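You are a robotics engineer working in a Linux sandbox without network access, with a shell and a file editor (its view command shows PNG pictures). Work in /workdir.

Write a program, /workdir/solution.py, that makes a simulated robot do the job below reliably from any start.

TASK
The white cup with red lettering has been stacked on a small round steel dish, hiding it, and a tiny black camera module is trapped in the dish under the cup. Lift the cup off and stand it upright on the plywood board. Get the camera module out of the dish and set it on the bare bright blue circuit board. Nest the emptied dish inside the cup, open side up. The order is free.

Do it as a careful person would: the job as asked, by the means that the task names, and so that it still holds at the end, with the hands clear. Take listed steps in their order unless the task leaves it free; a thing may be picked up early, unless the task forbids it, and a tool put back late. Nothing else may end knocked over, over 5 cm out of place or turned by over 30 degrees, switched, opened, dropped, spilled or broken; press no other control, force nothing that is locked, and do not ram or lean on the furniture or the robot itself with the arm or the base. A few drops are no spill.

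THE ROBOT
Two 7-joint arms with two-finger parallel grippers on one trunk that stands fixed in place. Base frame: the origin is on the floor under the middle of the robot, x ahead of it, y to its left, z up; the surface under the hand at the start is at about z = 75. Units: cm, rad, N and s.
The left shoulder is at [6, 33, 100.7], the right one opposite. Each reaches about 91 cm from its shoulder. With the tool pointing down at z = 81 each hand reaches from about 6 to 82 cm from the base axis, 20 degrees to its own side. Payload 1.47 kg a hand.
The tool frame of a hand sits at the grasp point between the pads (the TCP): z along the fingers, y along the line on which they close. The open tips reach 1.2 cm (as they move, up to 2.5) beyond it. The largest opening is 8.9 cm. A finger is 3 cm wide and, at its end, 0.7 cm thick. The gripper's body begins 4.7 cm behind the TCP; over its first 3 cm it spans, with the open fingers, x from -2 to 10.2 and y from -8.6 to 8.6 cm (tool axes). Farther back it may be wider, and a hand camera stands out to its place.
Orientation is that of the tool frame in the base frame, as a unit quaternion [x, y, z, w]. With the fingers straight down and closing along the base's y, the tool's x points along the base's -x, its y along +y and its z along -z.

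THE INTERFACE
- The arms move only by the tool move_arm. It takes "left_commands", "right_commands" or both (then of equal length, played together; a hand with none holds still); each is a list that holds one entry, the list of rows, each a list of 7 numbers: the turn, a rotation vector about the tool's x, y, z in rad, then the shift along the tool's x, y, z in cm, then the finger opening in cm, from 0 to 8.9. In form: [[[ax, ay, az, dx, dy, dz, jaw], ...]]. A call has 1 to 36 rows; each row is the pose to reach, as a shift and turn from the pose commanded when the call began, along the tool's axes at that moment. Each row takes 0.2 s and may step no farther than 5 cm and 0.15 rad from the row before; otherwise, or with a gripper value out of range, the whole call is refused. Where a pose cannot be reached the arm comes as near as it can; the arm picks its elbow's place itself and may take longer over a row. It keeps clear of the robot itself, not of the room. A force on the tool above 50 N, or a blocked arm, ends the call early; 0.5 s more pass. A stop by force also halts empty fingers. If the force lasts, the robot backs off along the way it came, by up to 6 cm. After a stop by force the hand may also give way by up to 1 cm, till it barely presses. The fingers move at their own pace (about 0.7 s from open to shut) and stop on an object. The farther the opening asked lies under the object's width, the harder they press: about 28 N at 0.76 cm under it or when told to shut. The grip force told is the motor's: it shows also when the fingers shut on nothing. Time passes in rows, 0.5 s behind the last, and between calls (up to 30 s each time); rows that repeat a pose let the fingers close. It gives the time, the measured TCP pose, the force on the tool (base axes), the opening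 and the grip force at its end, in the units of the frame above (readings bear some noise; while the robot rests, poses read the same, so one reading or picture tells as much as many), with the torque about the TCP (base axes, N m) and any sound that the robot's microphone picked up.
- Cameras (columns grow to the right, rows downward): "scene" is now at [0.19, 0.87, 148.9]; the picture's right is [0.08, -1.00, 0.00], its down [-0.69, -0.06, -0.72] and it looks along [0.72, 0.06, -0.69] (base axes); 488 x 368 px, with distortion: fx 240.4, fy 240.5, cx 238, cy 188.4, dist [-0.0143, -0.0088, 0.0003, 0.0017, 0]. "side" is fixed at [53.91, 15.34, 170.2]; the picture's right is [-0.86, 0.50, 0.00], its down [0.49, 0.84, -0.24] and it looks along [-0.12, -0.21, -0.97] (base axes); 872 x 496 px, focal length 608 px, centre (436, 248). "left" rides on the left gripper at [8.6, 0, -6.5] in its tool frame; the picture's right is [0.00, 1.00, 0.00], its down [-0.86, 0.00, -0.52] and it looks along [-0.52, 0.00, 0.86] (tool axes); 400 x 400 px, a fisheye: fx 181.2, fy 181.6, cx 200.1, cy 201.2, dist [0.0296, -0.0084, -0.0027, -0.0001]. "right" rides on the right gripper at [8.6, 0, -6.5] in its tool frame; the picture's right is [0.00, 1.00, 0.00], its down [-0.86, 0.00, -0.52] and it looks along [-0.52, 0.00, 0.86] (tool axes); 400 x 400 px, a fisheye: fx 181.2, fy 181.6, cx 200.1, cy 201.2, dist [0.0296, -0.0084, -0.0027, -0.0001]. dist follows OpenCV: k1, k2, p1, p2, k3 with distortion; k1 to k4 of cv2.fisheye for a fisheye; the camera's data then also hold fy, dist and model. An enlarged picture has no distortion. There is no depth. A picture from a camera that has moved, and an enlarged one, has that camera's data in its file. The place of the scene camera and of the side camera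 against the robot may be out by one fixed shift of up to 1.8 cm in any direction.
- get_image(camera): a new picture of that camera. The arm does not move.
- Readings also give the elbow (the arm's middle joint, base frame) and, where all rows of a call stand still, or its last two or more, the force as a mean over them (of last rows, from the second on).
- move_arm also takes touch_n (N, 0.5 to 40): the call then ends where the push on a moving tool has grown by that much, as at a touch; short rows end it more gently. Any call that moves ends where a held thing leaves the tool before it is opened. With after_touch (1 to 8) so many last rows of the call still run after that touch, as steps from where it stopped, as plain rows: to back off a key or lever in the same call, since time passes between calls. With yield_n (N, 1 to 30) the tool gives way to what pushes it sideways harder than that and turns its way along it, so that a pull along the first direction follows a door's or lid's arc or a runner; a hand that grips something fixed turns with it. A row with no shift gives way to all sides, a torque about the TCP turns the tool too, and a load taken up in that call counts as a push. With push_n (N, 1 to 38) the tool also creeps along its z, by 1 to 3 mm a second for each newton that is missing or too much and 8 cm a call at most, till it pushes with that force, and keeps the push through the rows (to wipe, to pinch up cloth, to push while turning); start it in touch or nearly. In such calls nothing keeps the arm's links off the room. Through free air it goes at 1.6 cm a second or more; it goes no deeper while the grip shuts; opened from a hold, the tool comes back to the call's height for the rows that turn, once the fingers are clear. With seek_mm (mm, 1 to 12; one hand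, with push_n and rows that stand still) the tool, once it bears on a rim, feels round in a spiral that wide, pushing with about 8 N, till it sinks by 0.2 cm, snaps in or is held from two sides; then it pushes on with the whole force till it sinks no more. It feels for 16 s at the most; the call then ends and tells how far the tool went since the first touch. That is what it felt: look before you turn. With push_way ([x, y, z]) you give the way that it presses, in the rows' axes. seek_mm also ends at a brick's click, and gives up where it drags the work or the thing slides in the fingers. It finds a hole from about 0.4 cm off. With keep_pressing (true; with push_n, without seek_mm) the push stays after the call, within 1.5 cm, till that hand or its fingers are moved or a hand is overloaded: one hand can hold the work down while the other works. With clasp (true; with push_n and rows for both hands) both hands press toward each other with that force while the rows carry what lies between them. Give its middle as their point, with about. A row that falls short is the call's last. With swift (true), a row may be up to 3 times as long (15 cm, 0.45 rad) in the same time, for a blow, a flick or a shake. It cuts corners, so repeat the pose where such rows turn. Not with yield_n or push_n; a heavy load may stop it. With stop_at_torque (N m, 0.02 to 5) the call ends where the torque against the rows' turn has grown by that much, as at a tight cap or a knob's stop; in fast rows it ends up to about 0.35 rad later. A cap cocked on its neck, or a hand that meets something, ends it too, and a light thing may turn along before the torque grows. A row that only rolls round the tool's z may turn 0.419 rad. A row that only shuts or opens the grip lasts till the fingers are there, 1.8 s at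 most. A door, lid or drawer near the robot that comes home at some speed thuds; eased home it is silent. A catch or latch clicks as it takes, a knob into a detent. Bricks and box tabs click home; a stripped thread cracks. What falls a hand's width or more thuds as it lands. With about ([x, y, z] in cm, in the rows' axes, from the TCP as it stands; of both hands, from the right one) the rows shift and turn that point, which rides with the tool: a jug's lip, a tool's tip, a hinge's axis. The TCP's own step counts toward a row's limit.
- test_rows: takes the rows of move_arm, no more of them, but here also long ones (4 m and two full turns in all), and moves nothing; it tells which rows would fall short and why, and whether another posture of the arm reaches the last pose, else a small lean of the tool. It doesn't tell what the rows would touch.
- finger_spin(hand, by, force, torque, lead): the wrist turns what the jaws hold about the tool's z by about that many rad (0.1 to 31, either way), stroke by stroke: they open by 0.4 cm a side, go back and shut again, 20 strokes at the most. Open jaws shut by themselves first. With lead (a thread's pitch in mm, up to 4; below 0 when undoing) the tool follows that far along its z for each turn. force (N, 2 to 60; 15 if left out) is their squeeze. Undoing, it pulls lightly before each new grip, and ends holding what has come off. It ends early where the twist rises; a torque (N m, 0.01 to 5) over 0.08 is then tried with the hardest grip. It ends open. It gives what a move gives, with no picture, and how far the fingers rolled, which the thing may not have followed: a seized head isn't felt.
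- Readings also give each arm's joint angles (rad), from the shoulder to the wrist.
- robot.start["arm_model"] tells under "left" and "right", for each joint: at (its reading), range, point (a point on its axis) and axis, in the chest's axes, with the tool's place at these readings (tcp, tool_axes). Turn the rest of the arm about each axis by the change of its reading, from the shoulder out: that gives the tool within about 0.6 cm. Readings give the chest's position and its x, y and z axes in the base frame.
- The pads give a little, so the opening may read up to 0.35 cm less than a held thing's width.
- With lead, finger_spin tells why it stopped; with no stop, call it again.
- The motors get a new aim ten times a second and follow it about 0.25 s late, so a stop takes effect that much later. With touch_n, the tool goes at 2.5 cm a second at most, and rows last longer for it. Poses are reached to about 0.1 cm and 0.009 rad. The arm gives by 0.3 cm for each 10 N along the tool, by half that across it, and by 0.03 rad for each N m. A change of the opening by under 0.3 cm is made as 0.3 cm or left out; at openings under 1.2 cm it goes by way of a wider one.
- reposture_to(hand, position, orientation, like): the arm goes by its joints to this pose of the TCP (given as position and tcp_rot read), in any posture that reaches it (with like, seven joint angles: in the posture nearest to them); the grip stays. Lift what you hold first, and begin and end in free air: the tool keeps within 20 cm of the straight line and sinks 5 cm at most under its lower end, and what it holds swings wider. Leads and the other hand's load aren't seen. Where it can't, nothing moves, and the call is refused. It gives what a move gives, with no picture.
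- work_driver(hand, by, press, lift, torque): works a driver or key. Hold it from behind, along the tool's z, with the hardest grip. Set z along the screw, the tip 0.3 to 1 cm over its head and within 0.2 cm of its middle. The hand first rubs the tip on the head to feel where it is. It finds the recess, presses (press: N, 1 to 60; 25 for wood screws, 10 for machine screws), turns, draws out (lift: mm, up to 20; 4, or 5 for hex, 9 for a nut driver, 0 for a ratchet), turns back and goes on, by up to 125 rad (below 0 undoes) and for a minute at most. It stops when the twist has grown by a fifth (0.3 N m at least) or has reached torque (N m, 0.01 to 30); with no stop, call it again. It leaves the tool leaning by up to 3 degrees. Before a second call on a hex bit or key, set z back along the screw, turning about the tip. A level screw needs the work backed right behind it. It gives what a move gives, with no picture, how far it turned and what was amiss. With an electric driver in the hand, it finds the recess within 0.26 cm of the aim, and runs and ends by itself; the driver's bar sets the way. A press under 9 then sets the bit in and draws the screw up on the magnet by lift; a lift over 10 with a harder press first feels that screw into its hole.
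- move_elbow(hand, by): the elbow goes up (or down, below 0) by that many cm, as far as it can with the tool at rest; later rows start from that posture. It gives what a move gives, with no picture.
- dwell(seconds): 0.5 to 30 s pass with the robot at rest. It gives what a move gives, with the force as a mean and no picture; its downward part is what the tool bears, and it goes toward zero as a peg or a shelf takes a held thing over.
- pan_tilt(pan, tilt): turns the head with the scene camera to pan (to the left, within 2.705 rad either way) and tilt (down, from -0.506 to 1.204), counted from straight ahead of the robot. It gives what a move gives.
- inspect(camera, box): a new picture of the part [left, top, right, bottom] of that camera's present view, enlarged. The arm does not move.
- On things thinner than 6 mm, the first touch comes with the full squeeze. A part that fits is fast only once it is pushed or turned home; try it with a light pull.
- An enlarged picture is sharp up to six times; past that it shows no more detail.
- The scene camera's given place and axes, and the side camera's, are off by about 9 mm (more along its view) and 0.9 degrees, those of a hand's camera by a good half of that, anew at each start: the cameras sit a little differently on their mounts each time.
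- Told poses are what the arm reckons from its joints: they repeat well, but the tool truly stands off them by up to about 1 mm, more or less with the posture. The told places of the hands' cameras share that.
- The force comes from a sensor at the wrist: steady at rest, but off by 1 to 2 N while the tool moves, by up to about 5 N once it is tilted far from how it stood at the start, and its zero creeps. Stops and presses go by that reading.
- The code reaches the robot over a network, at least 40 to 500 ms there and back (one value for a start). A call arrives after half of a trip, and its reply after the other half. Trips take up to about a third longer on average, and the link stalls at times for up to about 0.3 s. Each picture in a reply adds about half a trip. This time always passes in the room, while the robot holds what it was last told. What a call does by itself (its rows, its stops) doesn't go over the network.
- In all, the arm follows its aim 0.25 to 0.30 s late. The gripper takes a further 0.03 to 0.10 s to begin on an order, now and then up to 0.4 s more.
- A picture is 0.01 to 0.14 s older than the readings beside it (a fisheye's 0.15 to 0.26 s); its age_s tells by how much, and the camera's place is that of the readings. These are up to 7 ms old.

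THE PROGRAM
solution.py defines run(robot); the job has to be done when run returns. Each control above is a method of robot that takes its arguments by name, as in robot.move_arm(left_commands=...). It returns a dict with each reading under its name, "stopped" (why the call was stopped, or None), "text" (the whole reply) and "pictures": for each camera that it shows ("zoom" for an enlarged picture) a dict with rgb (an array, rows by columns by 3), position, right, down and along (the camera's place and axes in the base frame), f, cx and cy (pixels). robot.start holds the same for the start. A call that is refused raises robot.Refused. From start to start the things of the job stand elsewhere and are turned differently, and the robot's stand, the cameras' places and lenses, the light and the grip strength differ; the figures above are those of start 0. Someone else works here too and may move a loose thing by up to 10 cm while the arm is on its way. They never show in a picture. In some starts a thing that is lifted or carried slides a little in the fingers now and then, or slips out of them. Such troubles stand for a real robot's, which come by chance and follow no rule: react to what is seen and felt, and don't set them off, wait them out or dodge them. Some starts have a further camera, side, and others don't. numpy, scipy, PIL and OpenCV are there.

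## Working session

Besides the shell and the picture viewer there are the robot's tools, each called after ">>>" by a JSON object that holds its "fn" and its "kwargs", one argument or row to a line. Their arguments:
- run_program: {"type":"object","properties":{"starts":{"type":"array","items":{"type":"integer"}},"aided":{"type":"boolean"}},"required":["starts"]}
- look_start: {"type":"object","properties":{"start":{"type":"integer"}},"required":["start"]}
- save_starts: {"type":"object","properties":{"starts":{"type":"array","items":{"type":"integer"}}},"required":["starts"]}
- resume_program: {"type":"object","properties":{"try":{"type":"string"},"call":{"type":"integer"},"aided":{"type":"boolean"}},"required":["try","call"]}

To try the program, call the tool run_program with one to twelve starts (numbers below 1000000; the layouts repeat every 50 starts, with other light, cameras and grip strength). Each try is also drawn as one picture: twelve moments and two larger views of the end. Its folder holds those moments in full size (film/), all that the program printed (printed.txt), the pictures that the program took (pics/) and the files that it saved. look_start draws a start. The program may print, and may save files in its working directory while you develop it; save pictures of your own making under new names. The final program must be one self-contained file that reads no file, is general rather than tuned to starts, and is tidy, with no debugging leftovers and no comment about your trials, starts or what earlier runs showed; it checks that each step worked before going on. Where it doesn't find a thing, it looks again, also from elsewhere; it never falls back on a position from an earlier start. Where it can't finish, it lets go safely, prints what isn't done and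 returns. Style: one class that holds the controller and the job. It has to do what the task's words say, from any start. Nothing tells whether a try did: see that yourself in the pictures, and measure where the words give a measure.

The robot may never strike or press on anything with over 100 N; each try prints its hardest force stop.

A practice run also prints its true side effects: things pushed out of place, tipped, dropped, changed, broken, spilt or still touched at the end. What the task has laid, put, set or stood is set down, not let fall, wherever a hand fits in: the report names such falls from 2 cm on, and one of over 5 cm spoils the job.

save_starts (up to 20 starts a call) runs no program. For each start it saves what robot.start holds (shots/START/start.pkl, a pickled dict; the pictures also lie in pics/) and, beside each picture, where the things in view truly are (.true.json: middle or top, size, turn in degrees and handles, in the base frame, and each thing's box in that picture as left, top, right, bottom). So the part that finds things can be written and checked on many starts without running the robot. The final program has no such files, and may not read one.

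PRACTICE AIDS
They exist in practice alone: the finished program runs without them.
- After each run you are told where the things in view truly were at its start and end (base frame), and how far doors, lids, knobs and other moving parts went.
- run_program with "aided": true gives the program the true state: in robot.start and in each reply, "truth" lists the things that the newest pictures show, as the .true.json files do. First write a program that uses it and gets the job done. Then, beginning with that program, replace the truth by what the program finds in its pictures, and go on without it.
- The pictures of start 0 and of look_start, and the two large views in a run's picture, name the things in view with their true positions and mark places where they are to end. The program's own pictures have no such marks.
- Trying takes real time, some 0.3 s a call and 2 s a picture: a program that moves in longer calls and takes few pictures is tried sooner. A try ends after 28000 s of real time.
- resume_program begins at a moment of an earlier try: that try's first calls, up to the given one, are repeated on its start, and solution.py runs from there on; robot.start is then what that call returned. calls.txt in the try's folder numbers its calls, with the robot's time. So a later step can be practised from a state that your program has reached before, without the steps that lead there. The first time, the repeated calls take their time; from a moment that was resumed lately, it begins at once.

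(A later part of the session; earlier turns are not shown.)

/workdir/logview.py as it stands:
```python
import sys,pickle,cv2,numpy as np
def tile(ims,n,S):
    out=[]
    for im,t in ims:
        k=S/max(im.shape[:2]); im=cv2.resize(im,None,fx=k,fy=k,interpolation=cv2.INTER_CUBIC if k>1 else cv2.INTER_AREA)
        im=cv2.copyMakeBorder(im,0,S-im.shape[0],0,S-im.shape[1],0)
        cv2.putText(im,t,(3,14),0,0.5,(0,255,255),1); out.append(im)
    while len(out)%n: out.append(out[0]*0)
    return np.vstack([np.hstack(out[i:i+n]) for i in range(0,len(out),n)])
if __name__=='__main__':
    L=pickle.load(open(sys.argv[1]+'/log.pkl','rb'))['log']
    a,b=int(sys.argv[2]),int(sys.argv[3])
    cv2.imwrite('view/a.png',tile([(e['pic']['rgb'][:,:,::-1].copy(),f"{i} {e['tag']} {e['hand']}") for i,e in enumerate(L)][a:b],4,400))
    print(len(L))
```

```bash
cd /workdir; sed -n 520,1020p dev/main.py
```

```text
                                             for size in (SIZE[MODULE], MODULE_SIDE))
        weights = evidence * (self.distance(xy, side) < 1) + 1e-9
        ahead, aside = ((xy - side[:2]) @ self.heading(side[3] + turn) for turn in (0, np.pi / 2))
        spread = np.cov([ahead.ravel(), aside.ravel(), np.abs(aside.ravel())], aweights=weights.ravel())
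        square = spread[0, 0] > 0.7 * spread[1, 1]
        self.module_face = "lens" if self.lens_at(views[0], pose) else "back" if square else "side"
        side[3] += np.pi * (spread[0, 2] > 0)
        return max(score, side_score) + 0.5 * (self.module_face == "lens"), side if self.module_face == "side" else pose

    def lens_at(self, view, pose):
        """Is there a spot at a place from which every way out crosses the same light and dark rings?"""
        rays = self.heading(np.arange(24) * np.pi / 12)[:, None] * np.linspace(0.1, 0.5, 17)[:, None]
        xy = self.grid(pose, 0.24, 0.04).reshape(-1, 1, 1, 2) + rays
        light = self.colours(view, xy.reshape(-1, 17, 2), pose[2])[0].mean(-1).reshape(xy.shape[:3])
        detail = light - ndimage.gaussian_filter1d(light, 3)
        shared = np.median(detail, 1, keepdims=True)
        shared /= np.linalg.norm(shared, axis=-1, keepdims=True) + 1e-9
        return np.percentile(np.sum(detail * shared, -1), 20, axis=1).max() > 0.14

    def spot(self, name, views, centre, half, known=None):
        """Score and pose of the best match for a thing within a square around a centre."""
        half = half + (RADIUS[name] if name in RADIUS else SIZE[name][0] / 2) + 1
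        xy = self.grid(centre, half, min(0.3, np.max(half) / 120))
        if name in RADIUS:
            feet = (0, 0.7, HEIGHT[DISH]) if name == CUP else (-1.2, 0, HEIGHT[PLYWOOD])
            return self.spot_circle(views, xy, RADIUS[name], TABLE + HEIGHT[name] + np.array(feet))
        if name == PLYWOOD:
            z = TABLE + HEIGHT[PLYWOOD]
            return self.fit_rectangle(self.evidence(views, xy, z, self.wood), xy, z, SIZE[PLYWOOD], 1.5, known)
        return self.spot_board(views, xy, known) if name == BOARD else self.spot_module(views, xy)

    # Finding the things

    def survey(self):
        """Look the table over with each hand, calibrate its camera and spot the things in plain view."""
        self.surveyed = []
        self.hand = "right"
        for hand in SIDE:
            self.take(hand)
            views = []
            for x, y, height, wrist in SURVEY:
                place = np.array([x, SIDE[hand] * y, TABLE + height])
                yaw = self.yaw_at(place, wrist)
                self.travel(place - self.orientation(yaw).apply(self.nominal[hand][0]), yaw)
                views.append(self.look())
            self.balance(views)
            self.calibrate(views)
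            self.surveyed += views
        self.looks = []
        for name in (CUP, PLYWOOD, BOARD):
            self.things[name] = self.spot(name, self.surveyed, *WORK_AREA)[1]

    def sight(self, name, place):
        """Look for a thing from above a place; gives its pose or None."""
        self.hover(place)
        view, half = (self.zoom(place, 8), 5) if name == MODULE else (self.look(), 13)
        score, pose = self.spot(name, [view], place, half)
        return pose if score > 0.36 else None

    def measure(self, name, pose):
        """Confirm a sighted thing from straight above it; gives its exact pose or None."""
        if self.distance(self.camera(self.looks[-1])[0], pose) > 2.5:
            self.hover(pose)
        if name in RADIUS:
            view = self.zoom(pose, RADIUS[name] + 1.5)
            share, exact = self.fit_circle(view, pose, RADIUS[name])
            if name == DISH:
                # Upside down, the dish shows only its narrower base.
                self.dish_upturned = exact[2] < TABLE
                if self.dish_upturned:
                    share, exact = self.fit_circle(view, np.r_[pose[:2], TABLE + HEIGHT[DISH], 0], DISH_BASE_RADIUS)
            return exact if share > 0.6 and -1 < exact[2] - HEIGHT[name] - TABLE < 2.5 else None
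        view = self.look() if name == PLYWOOD else self.zoom(pose, SIZE[name][0] / 2 + 2)
        score, exact = self.spot(name, [view], pose, 1.5)
        if name == MODULE and (score < 0.65 or self.distance(exact, pose) > 1 or self.height_at(exact[None]) > TABLE + 3):
            return None
        return exact if score > 0.42 else None

    def locate(self, name):
        """Find a thing where it was last known, else around there, else anywhere on the table."""
        if name == MODULE and self.module_in_dish():
            self.locate(DISH)
            self.things[MODULE][:2] = self.things[DISH][:2]
        last = self.things[name]
        around = [np.zeros(2), *(9 * self.heading(np.arange(5) * 0.4 * np.pi))]
        if name == MODULE:
            around += list(17 * self.heading(np.arange(10) * 0.2 * np.pi))
        elif not self.load:
            around += [[x, y] - last[:2] for x, ys in ((34, (-18, 5, 28)), (54, (28, 5, -18)), (74, (-18, 5))) for y in ys]
        for shift in around:
            place = last + np.r_[shift, 0, 0]
            if np.all(np.abs(place[:2] - WORK_AREA[0]) < WORK_AREA[1] - 5):
                pose = self.sight(name, place)
                pose = None if pose is None else self.measure(name, pose)
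                if pose is not None:
                    self.things[name] = pose
                    return pose
        raise LookupError(f"the {name} is nowhere to be seen")

    def still_there(self, name):
        """A glance from wherever the hand is: has the thing stayed where it was measured?"""
        if name == MODULE:
            return not self.module_in_dish() or self.still_there(DISH)
        known = self.things[name]
        score, pose = self.spot(name, [self.look()], known, 6, known)
        return score > 0.25 and abs(np.sin(pose[3] - known[3])) < 0.12 and self.distance(pose, known) < 0.8

    def approaches(self, name):
        """Yield a thing's pose for one approach after another, until it is seen not to have moved meanwhile."""
        for _ in range(ATTEMPTS):
            known = self.things[name].copy()
            yield known
            if self.still_there(name):
                return
            if self.distance(self.locate(name), known) < 0.3:
                yield self.things[name]
                return
        raise RuntimeError(f"the {name} keeps moving")

    # Keeping clear of the other things

    def map_heights(self):
        """Bound how high things stand: space is free along each sight line to a low surface that two views agree on."""
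        def blur(plan):
            return cv2.GaussianBlur(plan, (0, 0), 2.2)

        xy, views = self.area, self.surveyed + self.looks
        places = [self.camera(view)[0] for view in views]
        low = [self.evidence([view], xy, TABLE + HEIGHT[PLYWOOD], self.wood) > 0.3 for view in views]
        low = [ndimage.binary_opening(plan, iterations=3) for plan in low]
        for z in TABLE + np.array([0, 0.4, 0.8, 1.3]):
            plans = []
            for view in views:
                colours, seen = self.colours(view, xy, z, 1.0)
                detail = colours - blur(colours)
                plans.append((detail, blur(np.einsum("ijk,ijk->ij", detail, detail)), seen))
            for i, (a, power_a, seen_a) in enumerate(plans):
                for j, (b, power_b, seen_b) in enumerate(plans[:i]):
                    if 10 < self.distance(places[i], places[j]) < 45:
                        likeness = 2 * blur(np.einsum("ijk,ijk->ij", a, b)) / (power_a + power_b + 3e-4)
                        alike = cv2.morphologyEx(np.uint8(seen_a & seen_b & (likeness > 0.8)), cv2.MORPH_OPEN, np.ones((4, 4))) > 0
                        low[i] |= alike
                        low[j] |= alike
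        heights = np.full(xy.shape[:2], 13, np.uint8)
        for height in range(12, 0, -1):
            for place, free in zip(places, low):
                behind = place[:2] + (xy - place[:2]) * (place[2] - TABLE - 0.5) / (place[2] - TABLE - height)
                heights[self.lookup(free, behind)] = height
        heights[(heights <= 2) | (self.distance(xy, self.things[CUP]) < 10) | (self.distance(xy, self.things[DISH]) < 5)] = 0
        heights = cv2.morphologyEx(heights, cv2.MORPH_OPEN, self.round_brush(5))
        self.heights = TABLE + cv2.dilate(heights, self.round_brush(11))

    def lookup(self, plan, xy):
        cells = (xy[..., :2] - self.area[0, 0]) / (self.area[1, 1] - self.area[0, 0])
        return ndimage.map_coordinates(plan, np.moveaxis(cells, -1, 0), order=0)

    def height_at(self, points):
        heights = np.maximum(self.lookup(self.heights, points), TABLE)
        for name in (PLYWOOD, BOARD):
            heights[self.inset(self.things[name], SIZE[name], points) > -0.7] = self.things[name][2]
        for name, inner, outer in ((DISH, DISH_FLOOR_RADIUS, RADIUS[DISH] + 0.3), (CUP, 0, RADIUS[CUP] + 1)):
            if not self.load or self.load["name"] != name:
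                distance = self.distance(points, self.things[name])
                heights[(inner <= distance) & (distance < outer)] = self.things[name][2]
        return heights

    def intrusion(self, position, yaw, lean):
        """How deep each point of the gripper would lie in what stands on the table."""
        points = position + self.orientation(yaw, lean).apply(GRIPPER)
        return np.maximum(self.height_at(points) - points[:, 2], 0)

    def awkwardness(self, position, yaw, lean, wrist):
        """What speaks against a pose: things in the way, want of reach, leaning, twisting and mishaps there."""
        slack = min(self.slack(position, lean), self.slack(position + [0, 0, 4], lean))
        twist = SIDE[self.hand] * (yaw - self.bearing(position))
        mishaps = sum(self.distance(position, place) < 2 and abs(yaw - angle) < 0.4 for place, angle in self.mishaps)
        return (self.intrusion(position, yaw, lean).sum() + 20 * max(0, -slack) + 5 * mishaps
                + 3 * np.linalg.norm(lean) + 0.1 * abs(twist - wrist) + 200 * max(0, abs(twist - np.pi) - 2.45))

    def easiest(self, poses, wrist=WRIST):
        return min(poses, key=lambda pose: self.awkwardness(*pose, wrist))

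    def yaws_at(self, point):
        return self.yaw_at(point, np.arange(3, 22) * np.pi / 12)

    def poise(self, position, yaw, lean):
        """Go to just above a pose, or to where the gripper is still clear of everything under it."""
        self.travel(position + [0, 0, max(2.2, self.intrusion(position, yaw, lean).max() + 0.5)], yaw, lean)

    def passing_height(self, start, end):
        """The least height at which the hand and its load get over everything between two (position, yaw, lean)."""
        shape, z = np.r_[GRIPPER, self.load["underside"]], end[0][2]
        for t in np.linspace(0, 1, 4 + int(self.distance(start[0], end[0]) / 1.5 + 4 * abs(end[1] - start[1]))):
            position, yaw, lean = (a + t * (b - a) for a, b in zip(start, end))
            points = self.orientation(yaw, lean).apply(shape) + [*position[:2], 0]
            z = max(z, np.max(np.maximum(self.height_at(points) + 0.6, CARRY_Z) - points[:, 2]))
        return z

    def carry(self, position, yaw, lean=UPRIGHT):
        """Carry the load to above a position as low as can be, going round what is tall."""
        def legs(route):
            return [(self.distance(a[0], b[0]), self.passing_height(a, b), b) for a, b in zip(route, route[1:])]

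        start, goal = (self.pose()[0], *self.attitude()), (position, yaw, lean)
        corners = [position + np.r_[far * way, 0] for far in (10, 18) for way in self.heading(np.arange(12) * np.pi / 6)]
        routes = [legs([start, goal])]
        routes += [legs([start, (corner, yaw, lean), goal]) for corner in corners if self.slack(corner, lean) > 1]
        for _, z, (end, yaw, lean) in min(routes, key=lambda route: sum((way + 3) * (z - CARRY_Z) for way, z, _ in route)):
            here = self.pose()[0]
            if abs(here[2] - z) > 0.3:
                self.move(np.r_[here[:2], z], step=0.6 if z > here[2] and here[2] < TABLE + 6 else 1.5)
            self.move(np.r_[end[:2], z], yaw, lean, step=1.6)
        self.settle(np.r_[position[:2], min(z, position[2] + 1.5)], yaw, lean, step=1.2)

    # Handling

    def grip(self, name, widths, underside):
        """Shut the fingers on a thing, whose underside is given in the base frame, and check its width."""
        position, rotation = self.pose()
        opening = self.jaw[self.hand]
        self.set_jaw(0)
        if not widths[0] < self.opening() < widths[1]:
            self.set_jaw(opening)
            raise RuntimeError(f"the fingers missed the {name}")
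        self.load = {"name": name, "from": (position, *self.attitude()), "jaw": opening,
                     "middle": rotation.inv().apply(self.things[name][:3] - position),
                     "underside": rotation.inv().apply(underside - position)}

    def release(self, opening):
        """Open the fingers and note where the load is left."""
        position, rotation = self.pose()
        self.things[self.load["name"]][:2] = (position + rotation.apply(self.load["middle"]))[:2]
        self.load = None
        self.set_jaw(opening)

    def let_go(self):
        """Get clear after a mishap; what is still in the fingers is set back where it was taken."""
        self.mishaps.append((self.pose()[0], self.attitude()[0]))
        if self.load and self.opening() > EMPTY:
            try:
                position, yaw, lean = self.load["from"]
                self.travel(position + [0, 0, 4], yaw, lean)
                self.lower(position, 0.5, 2)
            except RuntimeError as trouble:
                print(f"While setting it back, {trouble}.")
        if self.load:
            self.release(self.load["jaw"] if self.opening() > EMPTY else 0)
        self.rise()

    def disc(self, middle, radius, z):
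        xy = np.concatenate([middle[:2] + r * self.heading(np.arange(16) * np.pi / 8) for r in (radius / 2, radius)])
        return np.c_[xy, np.full(len(xy), z)]

    def outward(self, yaw):
        """The level direction from the pinched wall of the cup or dish to its middle."""
        return -SIDE[self.hand] * self.heading(yaw + np.pi / 2)

    def wall_grasps(self, middle, radius, z):
        return [(np.r_[middle[:2] - radius * self.outward(yaw), z], yaw, UPRIGHT) for yaw in self.yaws_at(middle)]

    # The cup

    def check_cup(self):
        if self.inset(self.things[PLYWOOD], SIZE[PLYWOOD], self.things[CUP]) < 0:
            return False
        self.take_hand_for(CUP)
        cup = self.locate(CUP)
        plywood = self.things[PLYWOOD] if self.still_there(PLYWOOD) else self.locate(PLYWOOD)
        return self.inset(plywood, SIZE[PLYWOOD], cup) > 3.5 and abs(cup[2] - HEIGHT[CUP] - plywood[2]) < 0.8

    def cup_place(self, plywood):
        """A place on the plywood's middle line that is in reach and leaves room at the dish and the board."""
        def merit(shift):
            place = plywood[:2] + shift * self.heading(plywood[3])
            room = min(self.distance(place, self.things[DISH]), self.distance(place, self.things[BOARD]), 16)
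            return room + 3 * min(self.slack(np.r_[place, TRAVEL_Z]), 3) - 0.7 * abs(shift)
        return plywood[:2] + max(np.linspace(-5, 5, 9), key=merit) * self.heading(plywood[3])

    def stand_cup(self):
        self.take_hand_for(CUP, PLYWOOD)
        self.jaw[self.hand] = 3.5
        self.locate(PLYWOOD)
        self.locate(CUP)
        for cup in self.approaches(CUP):
            if DISH not in self.things or self.distance(cup, self.things[DISH]) < 11 and cup[2] > TABLE + HEIGHT[CUP] + 1.1:
                self.things[DISH] = np.r_[cup[:2], TABLE + HEIGHT[DISH], 0]
                self.things[MODULE] = self.things[DISH].copy()
            self.map_heights()
            yaw = self.yaw_at(cup, WRIST if self.slack(cup[:3] - np.r_[4.5 * self.outward(self.yaw_at(cup)), 0]) > 0 else np.pi)
            grasp = np.r_[cup[:2] - 4.5 * self.outward(yaw), cup[2] - 0.8]
            self.travel(grasp + [0, 0, 4.8], yaw)
        if (self.lower(grasp, 0, 3, step=0.4) or 0) > 0.5:
            raise RuntimeError("a finger met the cup's rim")
        self.grip(CUP, (0.35, 1.0), self.disc(cup, 4.5, cup[2] - HEIGHT[CUP] - 0.7))
        self.rise(grasp[2] + 1.4)
        for plywood in self.approaches(PLYWOOD):
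            z = grasp[2] + plywood[2] + HEIGHT[CUP] - cup[2]
            position, yaw, _ = self.easiest(self.wall_grasps(self.cup_place(plywood), 4.25, z))
            self.carry(position, yaw)
        if self.lower(position, 0.8, 2.5, step=0.2) is None:
            raise RuntimeError("the cup met no support")
        self.release(2.5)
        self.rise()

    # The camera module

    def module_in_dish(self):
        return self.distance(self.things[MODULE], self.things[DISH]) < RADIUS[DISH]

    def lane(self, board):
        """The clear lane between the parts near the board's middle."""
        return np.r_[board[:2] + 0.45 * self.heading(board[3]), board[2:]]

    def check_module(self):
        if MODULE not in self.things or self.inset(self.things[BOARD], SIZE[BOARD], self.things[MODULE]) < -1:
            return False
        self.take_hand_for(BOARD)
        board = self.locate(BOARD)
        lane = self.lane(board)
        bare = self.evidence([self.zoom(lane, 4)], self.grid(lane, 0.9, 0.05), lane[2] + 0.6, self.blue)
        if ndimage.uniform_filter(bare, 15)[7:-7, 7:-7].min() < 0.15:
            self.things[MODULE] = lane
            return self.measure(MODULE, lane) is None or self.module_face == "lens"
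        return self.inset(board, SIZE[BOARD], self.locate(MODULE)) > 0.7 and self.module_face == "lens"

    def fingertip_pose(self, point, support, yaw, tilt, held):
        """The tool, tilted to its camera's side, with its tips on a support and a held point over a place."""
        lean = -tilt * self.heading(yaw)
        xy = point[:2] - self.orientation(yaw, lean).apply(held)[:2]
        return np.r_[xy, support + TIP * np.cos(tilt) + PAD * abs(np.sin(tilt))], yaw, lean

    @staticmethod
    def pad_point(tilt, shift=0.0):
        """Where the pads take the module; a tilted tool takes it near their lower corner."""
        return np.array([np.clip(shift - 3.2 * tilt, -1.1, 0.9), 0, TIP - 0.4])

    def module_settings(self, board, tilt, held):
        lane = self.lane(board)
        return [self.fingertip_pose(lane, board[2], yaw, tilt, held) for yaw in self.yaws_at(lane)]

    def module_grasp(self, module):
        """A grasp square to the module's sides: its pose, the point held and the tilt at which to set it down.

        A module that has tumbled is rolled a quarter turn by taking it at one tilt and setting it down at another.
        """
        def setting(tilt):
            poses = self.module_settings(self.things[BOARD], tilt, self.pad_point(tilt))
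            return min(self.awkwardness(*pose, np.pi) for pose in poses)

        in_dish = self.module_in_dish()
        inward = in_dish * (self.things[DISH][:2] - module[:2])
        support = TABLE + FLOOR if in_dish else min(self.height_at(module[None])[0], TABLE + 1)
        plain = min(np.arange(0, 0.66, 0.05), key=setting)
        rolls = [] if in_dish else ROLLS[self.module_face]
        options = []
        for quarters, first, last in [(k, plain, plain) for k in range(4)] + rolls:
            middle = self.yaw_at(module, np.pi)
            yaw = middle + (module[3] + quarters * np.pi / 2 - middle + np.pi) % (2 * np.pi) - np.pi
            held = self.pad_point(max(first, last), inward @ self.heading(yaw))
            pose = self.fingertip_pose(module, support, yaw, first, held)
            options.append((self.awkwardness(*pose, np.pi) + (last != first) * (setting(last) - 8), pose, held, last))
        return min(options, key=lambda option: option[0])[1:]

    def set_module(self):
        if MODULE not in self.things or self.distance(self.things[CUP], self.things[MODULE]) < RADIUS[CUP]:
            raise LookupError("the cup still covers the camera module")
        self.take_hand_for(MODULE, BOARD)
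        self.jaw[self.hand] = 2.2
        self.locate(BOARD)
        self.locate(MODULE)
        self.map_heights()
        for module in self.approaches(MODULE):
            (grasp, yaw, lean), held, tilt = self.module_grasp(module)
            self.poise(grasp, yaw, lean)
        if (self.lower(grasp, 0.6, 2) or 0) > (0.55 if self.module_in_dish() else 1.1):
            raise RuntimeError("the fingers did not get down beside the camera module")
        self.move(self.pose()[0] + [0, 0, 0.1])
        self.grip(MODULE, (0.55, 1.8), self.disc(module, 0.9, module[2] - 0.9))
        self.rise(self.pose()[0][2] + 1.8)
        for board in self.approaches(BOARD):
            position, yaw, lean = self.easiest(self.module_settings(board, tilt, held), np.pi)
            self.carry(position + [0, 0, 2], yaw, lean)
        if self.lower(position, 0.7, 2) is None:
            raise RuntimeError("the camera module met no support")
        self.release(2.2)
        self.move(self.pose()[0] + [0, 0, 2.5], step=0.8)
        self.rise()

    # The dish

    def check_dish(self):
        """Seen from above, the floor of the nested dish is a bright disc just over the cup's floor."""
        if DISH not in self.things or self.distance(self.things[DISH], self.things[CUP]) > RADIUS[CUP] + 2:
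            return False
        self.take_hand_for(CUP)
        cup = self.locate(CUP)
        view, z = self.zoom(cup, 3.5), cup[2] - HEIGHT[CUP] + 2 * FLOOR
        score, pose = self.spot_circle([view], self.grid(cup, 4.2, 0.07), DISH_FLOOR_RADIUS, [z])
        share, pose = self.fit_circle(view, pose, DISH_FLOOR_RADIUS)
        return score > 0.5 and share > 0.7 and abs(pose[2] - z) < 1

    def turn_dish_over(self):
        """Take the dish across its rim, stand it on its edge a little past upright and let it tip onto its base."""
        def option(yaw, tilt, height):
            lean = -tilt * self.heading(yaw)
            return np.r_[dish[:2], dish[2] - HEIGHT[DISH] + height] - self.orientation(yaw, lean).apply(corner), yaw, lean

        corner, dish = np.array([0.2 - PAD, 0, WIDE_TIP]), self.things[DISH]
        self.jaw[self.hand] = 7.6
        yaws = [self.yaw_at(dish, np.pi + side * turn) for side in (-1, 1) for turn in (1.1, 1.3, 1.5, 1.7, 1.9)]
        grasp, yaw, lean = self.easiest([option(yaw, 1.05, 0.2) for yaw in yaws], np.pi)
        self.poise(grasp, yaw, lean)
        self.lower(grasp, 0.8, 2)
        self.grip(DISH, (5.4, 7), self.disc(dish, RADIUS[DISH], dish[2] - HEIGHT[DISH]))
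        for tilt, height in ((1.05, 2.5), (0.5, 4), (0, 4.5), (-0.55, 4.5)):
            self.move(*option(yaw, tilt, height), step=0.8)
        self.lower(option(yaw, -0.55, RADIUS[DISH])[0], 1, 2)
        self.release(8)
        self.move(self.pose()[0] + [0, 0, 6], step=1)
        self.travel(np.r_[dish[:2], TRAVEL_Z], yaw)

    def nest_dish(self):
        if DISH not in self.things or self.module_in_dish():
            raise LookupError("the dish is not empty")
        self.take_hand_for(DISH, CUP)
        self.jaw[self.hand] = 2.2
        self.locate(CUP)
        if self.distance(self.locate(DISH), self.things[CUP]) < RADIUS[CUP]:
            raise LookupError("the dish lies amiss in the cup, out of the fingers' reach")
        self.map_heights()
        if self.dish_upturned:
            return self.turn_dish_over()
        for dish in self.approaches(DISH):
            grasp, yaw, lean = self.easiest(self.wall_grasps(dish, 2.7, dish[2] - HEIGHT[DISH] + FLOOR + TIP))
            self.poise(grasp, yaw, lean)
        self.lower(grasp, 0.8, 2)
        self.move(self.pose()[0] + [0, 0, 0.05])
        self.grip(DISH, (0.4, 1.4), self.disc(dish, RADIUS[DISH], dish[2] - 3.4))
        cup = self.things[CUP]
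        way = self.distance(grasp, cup)
        if way > 20:
            beside = cup[:2] + (grasp[:2] - cup[:2]) * 15 / way
            self.carry(np.r_[beside, grasp[2] + 3], self.yaw_at(cup))
        else:
            self.move(grasp + [0, 0, 3], step=0.6)
        for cup in self.approaches(CUP):
            # The pinched dish hangs aslant; this pose lets it deepest into the cup with the fingers free to open.
            position, yaw, _ = min(self.wall_grasps(cup, 1.3, cup[2] - 3.3), key=lambda pose: abs(pose[1] - self.yaw_at(cup)))
            outward = self.outward(yaw)
            self.rise(cup[2] + 6)
            self.settle(np.r_[position[:2], cup[2] + 6], yaw, -0.09 * outward, step=2)
        height = self.lower(position + [0, 0, 0.2], 1.0, 1.2, step=0.1)
        if height is None or height > 2.5:
            raise RuntimeError("the dish did not go into the cup")
        inside = self.pose()[0]
        self.move(inside + np.r_[0.1 * outward, 0.2])
        self.release(1.4)
        if self.opening() < 1.2:
            self.move(inside + np.r_[0.4 * outward, 0.8], step=0.2)
            self.set_jaw(1.4)
        self.move(inside + np.r_[0.4 * outward, 2.5], step=0.5)
        self.rise()

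    # The job

    def attempt(self, action, check):
        """Repeat an action until its check holds; tells whether it does."""
        for left in range(ATTEMPTS, -1, -1):
            try:
                if check():
                    return True
                if left:
                    action()
            except (RuntimeError, LookupError, self.robot.Refused) as trouble:
                print(f"Trouble: {trouble}.")
                self.let_go()
                if isinstance(trouble, LookupError):
                    break
        return False

    def run(self):
        steps = {"the cup standing on the plywood": (self.stand_cup, self.check_cup),
                 "the camera module on the blue board": (self.set_module, self.check_module),
                 "the dish nested in the cup": (self.nest_dish, self.check_dish)}
        undone = list(steps)
        try:
            if self.attempt(self.survey, lambda: bool(self.things)):
                # The second round confirms that everything still holds, and mends what does not.
                for _ in range(2):
                    undone = [goal for goal, step in steps.items() if not self.attempt(*step)]
            self.park()
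        except (RuntimeError, self.robot.Refused) as trouble:
            print(f"Stopped: {trouble}.")
        print("Not done: " + "; ".join(undone) + "." if undone else "Done.")


def run(robot):
    Job(robot).run()
```

```bash
cd /workdir; ls runs/023_start826 runs/023_start826/film; cat runs/023_start826/printed.txt | tail -20; grep -n "nest_dish\|check_dish\|Trouble\|stand_cup" runs/023_start826/log.txt | cut -c1-200 | tail -120; cat dev/off2.py; cat dev/logview.py
```

```text
runs/023_start826:
calls.txt
film
film.png
log.pkl
log.txt
pics
printed.txt
solution.py

runs/023_start826/film:
00_0s.png
01_17s.png
02_49s.png
03_71s.png
04_91s.png
05_113s.png
06_146s.png
07_173s.png
08_204s.png
09_242s.png
10_301s.png
11_353s.png
Trouble: the dish is not in the fingers.
Trouble: the dish lies amiss in the cup, out of the fingers' reach.
Not done: the dish nested in the cup.
37:39 t=87.1 job/stand_cup/carry/settle r [31.42, 16.65, 87.15] q=0.8,0.3,-0.6 e=-20 F=[0.2, 0.1, -0.9] op=0.64 
38:   SPOT job/stand_cup/approaches/still_there plywood 0.56 [35.57 17.66 75.9   2.36] #13
39:41 t=89.5 job/stand_cup/lower r [31.47, 16.56, 86.39] q=0.8,0.3,-0.6 e=-20 F=[0.2, 0.2, -1.0] op=0.64 
40:42 t=91.2 job/stand_cup/lower r [31.53, 16.58, 86.0] q=0.8,0.3,-0.6 e=-20 F=[0.3, 0.3, -0.3] op=0.64 TOUCH
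41:43 t=92.7 job/stand_cup/lower r [31.52, 16.59, 86.0] q=0.8,0.3,-0.6 e=-20 F=[0.2, 0.1, -0.3] op=0.64 TOUCH
42:44 t=94.1 job/stand_cup/release/set_jaw r [31.51, 16.6, 86.0] q=0.8,0.3,-0.6 e=-20 F=[0.1, 0.2, -0.1] op=2.48 
43:45 t=96.1 job/stand_cup/rise r [31.5, 16.59, 94.99] q=0.8,0.3,-0.7 e=-22 F=[0.2, 0.3, -0.1] op=2.48 
79:81 t=151.5 job/nest_dish/locate/sight/hover/travel r [37.77, 9.31, 95.05] q=0.4,0.6,-0.8 e=-26 F=[0.0, 0.0, -0.1] op=2.2 
80:82 t=153.1 job/nest_dish/locate/sight/hover/travel/raise_elbow r [37.76, 9.35, 95.07] q=0.9,0.0,-0.9 e=-24 F=[0.2, 0.1, -0.2] op=2.2 
81:83 t=154.6 job/nest_dish/locate/sight/hover/travel/settle r [37.75, 9.24, 94.94] q=0.9,0.0,-0.9 e=-24 F=[0.1, 0.2, -0.1] op=2.2 
82:   SPOT job/nest_dish/locate/sight cup 1.00 [35.66 17.59 86.2   0.  ] #29
83:   CIRCLE job/nest_dish/locate/measure 1.00 [35.65 17.59 86.36  0.  ] #30
84:86 t=158.5 job/nest_dish/locate/sight/hover/travel r [44.28, -20.22, 95.15] q=0.6,-0.2,-0.9 e=-35 F=[0.2, 0.2, 0.0] op=2.2 
85:87 t=160.0 job/nest_dish/locate/sight/hover/travel/settle r [44.18, -20.12, 94.96] q=0.6,-0.2,-0.9 e=-34 F=[0.2, 0.0, -0.1] op=2.2 
86:   SPOT job/nest_dish/locate/sight dish 0.99 [ 46.69 -11.99  76.4    0.  ] #31
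87:   CIRCLE job/nest_dish/locate/measure 1.00 [ 46.79 -12.02  76.5    0.  ] #32
89:90 t=164.2 job/nest_dish/poise/travel r [44.22, -11.13, 95.04] q=0.6,-0.1,-0.7 e=-32 F=[0.0, 0.0, -0.1] op=2.2 
90:91 t=166.3 job/nest_dish/poise/travel/settle r [44.19, -11.3, 80.23] q=0.6,-0.1,-0.8 e=-27 F=[0.0, 0.1, -0.1] op=2.2 
91:   SPOT job/nest_dish/approaches/still_there dish 0.95 [ 46.79 -11.68  76.4    0.  ] #33
92:93 t=168.8 job/nest_dish/lower r [44.27, -11.21, 78.74] q=0.7,-0.1,-0.8 e=-26 F=[0.1, 0.1, 0.0] op=2.2 
93:94 t=171.5 job/nest_dish/lower r [44.22, -11.2, 77.93] q=0.7,-0.1,-0.8 e=-26 F=[0.0, 0.1, 0.3] op=2.2 TOUCH
94:95 t=173.0 job/nest_dish r [44.23, -11.2, 77.93] q=0.7,-0.1,-0.8 e=-26 F=[0.1, 0.1, 0.0] op=2.2 
95:96 t=174.6 job/nest_dish/grip/set_jaw r [44.31, -11.15, 78.16] q=0.7,-0.1,-0.8 e=-26 F=[-0.5, -0.3, 3.5] op=1.04 
96:97 t=177.7 job/nest_dish/carry r [44.23, -11.19, 82.75] q=0.7,-0.1,-0.8 e=-28 F=[0.1, 0.1, -0.4] op=0.72 
97:98 t=181.0 job/nest_dish/carry r [39.98, 3.2, 83.05] q=0.8,0.0,-1.0 e=-24 F=[0.0, 0.1, -0.4] op=0.72 
98:99 t=182.4 job/nest_dish/carry/settle r [39.96, 3.21, 82.49] q=0.8,0.0,-1.0 e=-24 F=[0.1, 0.2, -0.4] op=0.72 
99:100 t=184.4 job/nest_dish/rise r [39.96, 3.26, 90.72] q=0.8,0.1,-1.0 e=-26 F=[0.1, 0.3, -0.3] op=0.0 stopped in row 6 (right hand): the held thing left the tool; the commanded pose is now the
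100:Trouble: the dish is not in the fingers.
103:103 t=189.0 job/nest_dish/locate/sight/hover/travel r [37.86, 9.22, 95.03] q=0.8,0.1,-0.9 e=-25 F=[0.2, 0.0, -0.1] op=2.2 
104:   SPOT job/nest_dish/locate/sight cup 1.00 [35.65 17.59 86.2   0.  ] #34
105:   CIRCLE job/nest_dish/locate/measure 1.00 [35.67 17.58 86.35  0.  ] #35
106:106 t=192.1 job/nest_dish/locate/sight/hover/travel r [42.49, -4.69, 95.06] q=0.7,0.0,-0.9 e=-30 F=[0.1, 0.1, 0.0] op=2.2 
107:   SPOT job/nest_dish/locate/sight dish 0.63 [33.79  5.81 75.2   0.  ] #36
108:108 t=194.4 job/nest_dish/locate/measure/hover/travel r [35.1, -2.66, 95.0] q=0.7,0.1,-0.9 e=-32 F=[0.0, -0.1, 0.0] op=2.2 
109:   CIRCLE job/nest_dish/locate/measure 0.97 [33.85  5.99 72.31  0.  ] #37
110:   CIRCLE job/nest_dish/locate/measure 0.87 [33.87  6.03 76.43  0.  ] #37
112:110 t=199.9 job/nest_dish/turn_dish_over/poise/travel r [34.4, 5.17, 95.04] q=0.7,-0.2,-2.3 e=-29 F=[0.9, -0.4, -0.8] op=7.6 
113:111 t=201.9 job/nest_dish/turn_dish_over/poise/travel/settle r [34.34, 5.1, 79.4] q=0.7,-0.2,-2.6 e=-22 F=[0.9, -0.4, -0.7] op=7.6 
114:112 t=203.8 job/nest_dish/turn_dish_over/lower r [34.31, 5.18, 78.16] q=0.7,-0.2,-2.7 e=-22 F=[0.7, -0.4, -0.8] op=7.6 
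115:113 t=205.2 job/nest_dish/turn_dish_over/lower r [34.3, 5.15, 78.01] q=0.7,-0.2,-2.7 e=-22 F=[0.7, -0.6, -0.6] op=7.6 TOUCH
116:114 t=206.9 job/nest_dish/turn_dish_over/grip/set_jaw r [34.36, 5.23, 78.22] q=0.7,-0.2,-2.7 e=-22 F=[-0.1, -1.5, 3.5] op=5.8 
117:115 t=208.5 job/nest_dish/turn_dish_over r [34.29, 5.09, 79.36] q=0.7,-0.2,-2.6 e=-22 F=[0.7, -0.6, -1.2] op=5.8 
118:116 t=210.8 job/nest_dish/turn_dish_over r [33.8, 6.28, 81.35] q=1.0,-0.2,-2.0 e=-23 F=[0.3, -0.3, -0.6] op=5.8 
119:117 t=213.1 job/nest_dish/turn_dish_over r [33.24, 7.17, 81.43] q=1.3,-0.3,-1.2 e=-21 F=[0.0, 0.0, -0.4] op=5.76 
120:118 t=215.3 job/nest_dish/turn_dish_over r [32.95, 7.91, 80.48] q=1.6,-0.4,-0.8 e=-13 F=[0.1, 0.3, -0.4] op=5.76 
121:119 t=216.7 job/nest_dish/turn_dish_over/lower r [32.87, 7.86, 80.04] q=1.6,-0.4,-0.8 e=-13 F=[0.0, 0.4, -0.3] op=5.76 
122:120 t=219.5 job/nest_dish/turn_dish_over/lower r [32.87, 7.9, 79.24] q=1.5,-0.4,-0.8 e=-12 F=[0.0, 0.4, -0.1] op=5.76 TOUCH
123:121 t=220.9 job/nest_dish/turn_dish_over/release/set_jaw r [32.87, 7.9, 79.24] q=1.5,-0.4,-0.8 e=-12 F=[0.0, 0.4, -0.1] op=8.04 
124:122 t=223.4 job/nest_dish/turn_dish_over r [32.87, 7.85, 85.27] q=1.6,-0.4,-0.8 e=-15 F=[0.0, 0.5, -0.2] op=8.04 
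125:123 t=225.2 job/nest_dish/turn_dish_over/travel/rise r [32.87, 7.85, 94.96] q=1.6,-0.4,-0.9 e=-18 F=[0.0, 0.4, -0.3] op=8.04 
126:124 t=227.5 job/nest_dish/turn_dish_over/travel r [33.68, 6.48, 95.06] q=1.4,-0.4,-1.1 e=-27 F=[-0.1, 0.1, -0.1] op=8.04 
127:125 t=229.1 job/nest_dish/locate/sight/hover/travel r [37.71, 9.26, 94.94] q=1.4,-0.5,-1.0 e=-22 F=[0.1, 0.0, -0.2] op=2.2 
128:   SPOT job/nest_dish/locate/sight cup 1.00 [35.82 20.56 86.2   0.  ] #38
129:127 t=231.2 job/nest_dish/locate/measure/hover/travel r [38.06, 12.31, 95.02] q=1.4,-0.5,-1.0 e=-20 F=[0.0, 0.1, -0.2] op=2.2 
130:   CIRCLE job/nest_dish/locate/measure 1.00 [35.8  20.56 86.36  0.  ] #39
131:129 t=233.7 job/nest_dish/locate/sight/hover/travel r [35.12, -2.04, 94.97] q=1.4,-0.5,-0.9 e=-33 F=[0.2, 0.2, -0.3] op=2.2 
132:   SPOT job/nest_dish/locate/sight dish 0.96 [31.64  7.93 76.4   0.  ] #40
133:131 t=235.7 job/nest_dish/locate/measure/hover/travel r [33.51, -0.45, 94.99] q=1.4,-0.5,-0.9 e=-33 F=[0.0, 0.1, -0.2] op=2.2 
134:   CIRCLE job/nest_dish/locate/measure 0.88 [31.59  7.85 76.61  0.  ] #41
136:133 t=241.6 job/nest_dish/poise/travel r [32.21, 5.2, 95.09] q=1.4,-0.5,-2.4 e=-29 F=[0.0, 0.1, -0.2] op=2.2 
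137:134 t=243.7 job/nest_dish/poise/travel/settle r [32.11, 5.17, 80.46] q=1.4,-0.4,-2.5 e=-22 F=[0.0, -0.1, -0.3] op=2.2 
138:   SPOT job/nest_dish/approaches/still_there dish 0.92 [31.25  7.77 76.4   0.  ] #42
139:136 t=246.3 job/nest_dish/lower r [32.28, 5.31, 78.93] q=1.3,-0.4,-2.5 e=-21 F=[0.0, 0.1, -0.3] op=2.2 
140:137 t=249.3 job/nest_dish/lower r [32.22, 5.25, 77.9] q=1.4,-0.4,-2.6 e=-20 F=[-0.1, 0.2, -0.2] op=2.2 TOUCH
141:138 t=250.8 job/nest_dish r [32.23, 5.26, 77.9] q=1.4,-0.4,-2.6 e=-20 F=[-0.1, 0.2, -0.1] op=2.2 
142:139 t=252.2 job/nest_dish/grip/set_jaw r [32.19, 5.32, 78.13] q=1.4,-0.4,-2.6 e=-20 F=[-0.3, -0.5, 3.2] op=1.0 
143:140 t=254.5 job/nest_dish r [32.17, 5.12, 80.94] q=1.4,-0.4,-2.5 e=-22 F=[0.0, 0.1, -0.5] op=0.72 
144:141 t=257.3 job/nest_dish/rise r [32.19, 5.19, 92.36] q=1.4,-0.4,-2.4 e=-28 F=[0.0, 0.1, -0.6] op=0.72 
145:142 t=261.4 job/nest_dish/settle r [34.53, 20.21, 92.29] q=1.4,-0.5,-1.0 e=-13 F=[-0.1, 0.0, -0.7] op=0.68 
146:   SPOT job/nest_dish/approaches/still_there cup 0.72 [35.8  20.66 86.2   0.  ] #43
147:144 t=266.7 job/nest_dish/lower r [34.59, 20.16, 84.1] q=1.4,-0.5,-1.0 e=-11 F=[0.0, 0.1, -0.3] op=0.68 
148:145 t=270.1 job/nest_dish/lower r [34.6, 20.2, 83.03] q=1.4,-0.5,-1.0 e=-11 F=[-0.3, -0.1, -0.1] op=0.68 TOUCH
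149:146 t=271.6 job/nest_dish r [34.68, 20.24, 83.26] q=1.4,-0.5,-1.0 e=-11 F=[0.0, 0.1, -0.4] op=0.68 
150:147 t=273.0 job/nest_dish/release/set_jaw r [34.68, 20.24, 83.27] q=1.4,-0.5,-1.0 e=-11 F=[0.0, 0.1, 0.2] op=1.4 
151:148 t=275.3 job/nest_dish r [34.95, 20.28, 85.57] q=1.4,-0.5,-1.0 e=-12 F=[0.0, 0.2, -0.4] op=1.4 
152:149 t=277.1 job/nest_dish/rise r [34.92, 20.32, 94.93] q=1.4,-0.5,-1.0 e=-14 F=[-0.1, 0.1, -0.3] op=1.4 
153:150 t=279.0 job/check_dish/locate/sight/hover/travel r [38.05, 12.25, 95.06] q=1.5,-0.6,-1.0 e=-19 F=[0.0, 0.2, 0.0] op=1.4 
154:151 t=280.8 job/check_dish/locate/sight/hover/travel/raise_elbow r [38.02, 12.23, 95.06] q=0.9,0.0,-0.9 e=-22 F=[0.0, 0.2, -0.4] op=1.4 
155:   SPOT job/check_dish/locate/sight cup 1.00 [35.64 20.56 86.2   0.  ] #44
156:   CIRCLE job/check_dish/locate/measure 1.00 [35.76 20.52 86.37  0.  ] #45
157:   CIRCLE job/check_dish 1.00 [35.26 20.11 76.62  0.  ] #46
161:158 t=285.6 job/stand_cup/locate/sight/hover/travel r [37.71, 9.37, 94.98] q=0.9,0.0,-0.9 e=-24 F=[0.0, 0.3, -0.1] op=3.48 
162:   SPOT job/stand_cup/locate/sight plywood 0.67 [39.44 18.11 75.9   1.83] #50
163:160 t=287.7 job/stand_cup/locate/measure/hover/travel r [41.12, 9.6, 95.03] q=0.9,-0.0,-0.9 e=-23 F=[0.0, 0.2, -0.2] op=3.48 
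164:   SPOT job/stand_cup/locate/measure plywood 0.71 [37.73 18.25 75.9   2.04] #51
165:162 t=290.1 job/stand_cup/locate/sight/hover/travel r [38.08, 12.26, 95.02] q=0.9,0.0,-0.9 e=-22 F=[0.0, 0.2, -0.3] op=3.48 
166:   SPOT job/stand_cup/locate/sight cup 1.00 [35.76 20.53 86.2   0.  ] #52
167:   CIRCLE job/stand_cup/locate/measure 1.00 [35.77 20.53 86.35  0.  ] #53
169:165 t=294.5 job/stand_cup/travel r [31.39, 19.25, 95.02] q=1.0,0.1,-0.7 e=-19 F=[0.0, 0.2, -0.3] op=3.48 
170:166 t=296.1 job/stand_cup/travel/settle r [31.45, 19.38, 90.34] q=1.0,0.1,-0.7 e=-18 F=[0.1, 0.1, -0.1] op=3.48 
171:   SPOT job/stand_cup/approaches/still_there cup 0.77 [35.77 20.63 86.2   0.  ] #54
172:168 t=299.6 job/stand_cup/lower r [31.49, 19.23, 86.33] q=1.0,0.1,-0.7 e=-17 F=[-0.1, 0.2, -0.1] op=3.48 
173:169 t=301.2 job/stand_cup/lower r [31.37, 19.35, 85.62] q=1.0,0.1,-0.7 e=-17 F=[0.1, 0.1, -0.3] op=3.48 
174:170 t=302.9 job/stand_cup/grip/set_jaw r [31.47, 19.36, 85.82] q=1.0,0.1,-0.7 e=-17 F=[0.0, 0.3, 2.5] op=0.64 
175:171 t=304.4 job/stand_cup/rise r [31.41, 19.28, 86.64] q=1.0,0.1,-0.7 e=-17 F=[0.0, 0.1, -1.4] op=0.64 
176:172 t=305.9 job/stand_cup/carry r [31.44, 19.31, 87.93] q=1.0,0.1,-0.7 e=-18 F=[-0.1, 0.2, -1.5] op=0.64 
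177:173 t=308.1 job/stand_cup/carry r [35.84, 13.13, 87.78] q=0.9,0.1,-0.7 e=-21 F=[0.1, 0.2, -1.3] op=0.64 
178:174 t=309.6 job/stand_cup/carry/settle r [35.75, 13.12, 87.1] q=0.9,0.1,-0.7 e=-20 F=[0.0, 0.2, -1.2] op=0.64 
179:   SPOT job/stand_cup/approaches/still_there plywood 0.61 [35.87 17.4  75.9   2.36] #55
180:176 t=312.7 job/stand_cup/approaches/locate/sight/hover/travel/rise r [35.77, 13.21, 95.01] q=0.9,0.1,-0.7 e=-22 F=[-0.1, 0.1, -1.5] op=0.64 
181:177 t=314.6 job/stand_cup/approaches/locate/sight/hover/travel r [39.61, 9.85, 94.97] q=0.8,0.1,-0.9 e=-23 F=[0.0, 0.2, -1.4] op=0.64 
182:   SPOT job/stand_cup/approaches/locate/sight plywood 0.85 [35.91 17.34 75.9   2.36] #56
183:   SPOT job/stand_cup/approaches/locate/measure plywood 0.83 [35.91 17.34 75.9   2.36] #57
184:180 t=318.3 job/stand_cup/carry r [39.65, 9.79, 87.81] q=0.9,0.0,-0.9 e=-22 F=[0.0, 0.1, -1.4] op=0.64 
185:181 t=320.4 job/stand_cup/carry r [35.19, 13.11, 87.86] q=1.0,0.0,-0.7 e=-21 F=[0.1, 0.3, -1.2] op=0.64 
186:182 t=321.8 job/stand_cup/carry/settle r [35.27, 13.11, 87.03] q=1.0,0.0,-0.7 e=-20 F=[0.0, 0.3, -1.3] op=0.64 
187:   SPOT job/stand_cup/approaches/still_there plywood 0.71 [35.91 17.34 75.9   2.36] #58
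188:184 t=324.2 job/stand_cup/lower r [35.28, 13.08, 86.39] q=1.0,0.0,-0.7 e=-20 F=[0.0, 0.3, -1.2] op=0.64 
189:185 t=325.8 job/stand_cup/lower r [35.31, 13.12, 86.07] q=1.0,0.0,-0.7 e=-20 F=[0.1, 0.2, -1.0] op=0.64 TOUCH
190:186 t=327.2 job/stand_cup/lower r [35.33, 13.17, 86.05] q=1.0,0.0,-0.7 e=-20 F=[-0.2, 0.1, 0.4] op=0.64 TOUCH
191:187 t=328.7 job/stand_cup/release/set_jaw r [35.32, 13.16, 86.04] q=1.0,0.0,-0.7 e=-20 F=[0.0, 0.3, -0.2] op=2.48 
192:188 t=330.5 job/stand_cup/rise r [35.32, 13.06, 94.99] q=1.0,0.1,-0.7 e=-22 F=[-0.1, 0.4, -0.3] op=2.48 
201:198 t=341.6 job/nest_dish/locate/sight/hover/travel r [40.86, 5.35, 95.04] q=0.8,0.1,-0.9 e=-25 F=[0.0, 0.2, -0.3] op=2.2 
202:   SPOT job/nest_dish/locate/sight cup 1.00 [39.39 13.84 86.2   0.  ] #66
203:   CIRCLE job/nest_dish/locate/measure 1.00 [39.5  13.84 86.39  0.  ] #67
204:201 t=344.4 job/nest_dish/locate/sight/hover/travel r [39.35, 12.69, 95.02] q=0.9,0.0,-0.9 e=-21 F=[0.0, 0.3, -0.2] op=2.2 
205:   SPOT job/nest_dish/locate/sight dish 0.51 [40.13 14.8  77.3   0.  ] #68
206:203 t=346.7 job/nest_dish/locate/measure/hover/travel r [41.42, 6.33, 95.01] q=0.8,0.0,-0.9 e=-25 F=[-0.1, 0.4, -0.1] op=2.2 
207:   CIRCLE job/nest_dish/locate/measure 0.61 [40.19 14.42 77.11  0.  ] #69
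208:Trouble: the dish lies amiss in the cup, out of the fingers' reach.
import sys,pickle,glob,numpy as np,cv2,os,importlib
sys.path.insert(0,'/workdir'); sys.path.insert(0,'/workdir/dev')
from scipy.spatial.transform import Rotation
from logview import tile
import main
from main import *
np.set_printoptions(precision=2, suppress=True, linewidth=200)
def load(run,cls=None):
    cls=cls or main.Job
    if not run.startswith('/'): run=sorted(glob.glob('/workdir/runs/'+run))[-1]
    d=pickle.load(open(run+'/log.pkl','rb')); s=cls.__new__(cls)
    s.nominal,s.mount,s.white=d['nominal'],d['mount'],d['white']
    s.state={}; s.load=None; s.looks=[]; s.area=s.grid(*WORK_AREA,0.3); s.things={}; s.mishaps=[]; s.heights=d['maps'][-1].astype(float) if d.get('maps') else None
    V=[]
    for e in d['log']:
        s.hand=h=e['hand']; s.state={h+'_position':e['pose'][0],h+'_tcp_rot':e['pose'][1],h+'_opening':e['opening']}
        v=s.view(e['pic']); v.update(tag=e['tag'],things=e['things'],truth=e['truth'],n=e['n']); V.append(v)
    s.surveyed=[v for v in V if 'survey' in v['tag']][-8:]
    return s,V
def u8(a): return np.clip(a,0,255).astype(np.uint8)
def bgr(a):
    a=u8(a); a=np.dstack([a]*3) if a.ndim==2 else a[:,:,::-1]
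    return np.ascontiguousarray(a[::-1,::-1])
def show(ims,n,S,name='a'): cv2.imwrite(f'/workdir/view/{name}.png',tile([(bgr(a),t) for a,t in ims],n,S))
def raw(ims,n,S,name='a'): cv2.imwrite(f'/workdir/view/{name}.png',tile([(u8(a)[:,:,::-1].copy(),t) for a,t in ims],n,S))
def samples(pattern='019_*',tags='SM',cls=None):
    for r in sorted(glob.glob('/workdir/runs/'+pattern)):
        s,V=load(r,cls); L=pickle.load(open(r+'/log.pkl','rb'))['log']; seen=[]
        for v,e in zip(V,L):
            if v['tag'] in tuple(tags):
                t=v['truth']['camera module']; c=np.array(t['centre'])
                n=sum(1 for x,g in seen if s.distance(x,c)<0.4 and g==v['tag'])
                if n<(4 if v['tag']=='S' else 1):
                    seen.append((c,v['tag'])); s.things=v['things']; yield r[-3:],s,v,e['place'],tcat: dev/logview.py: No such file or directory
```

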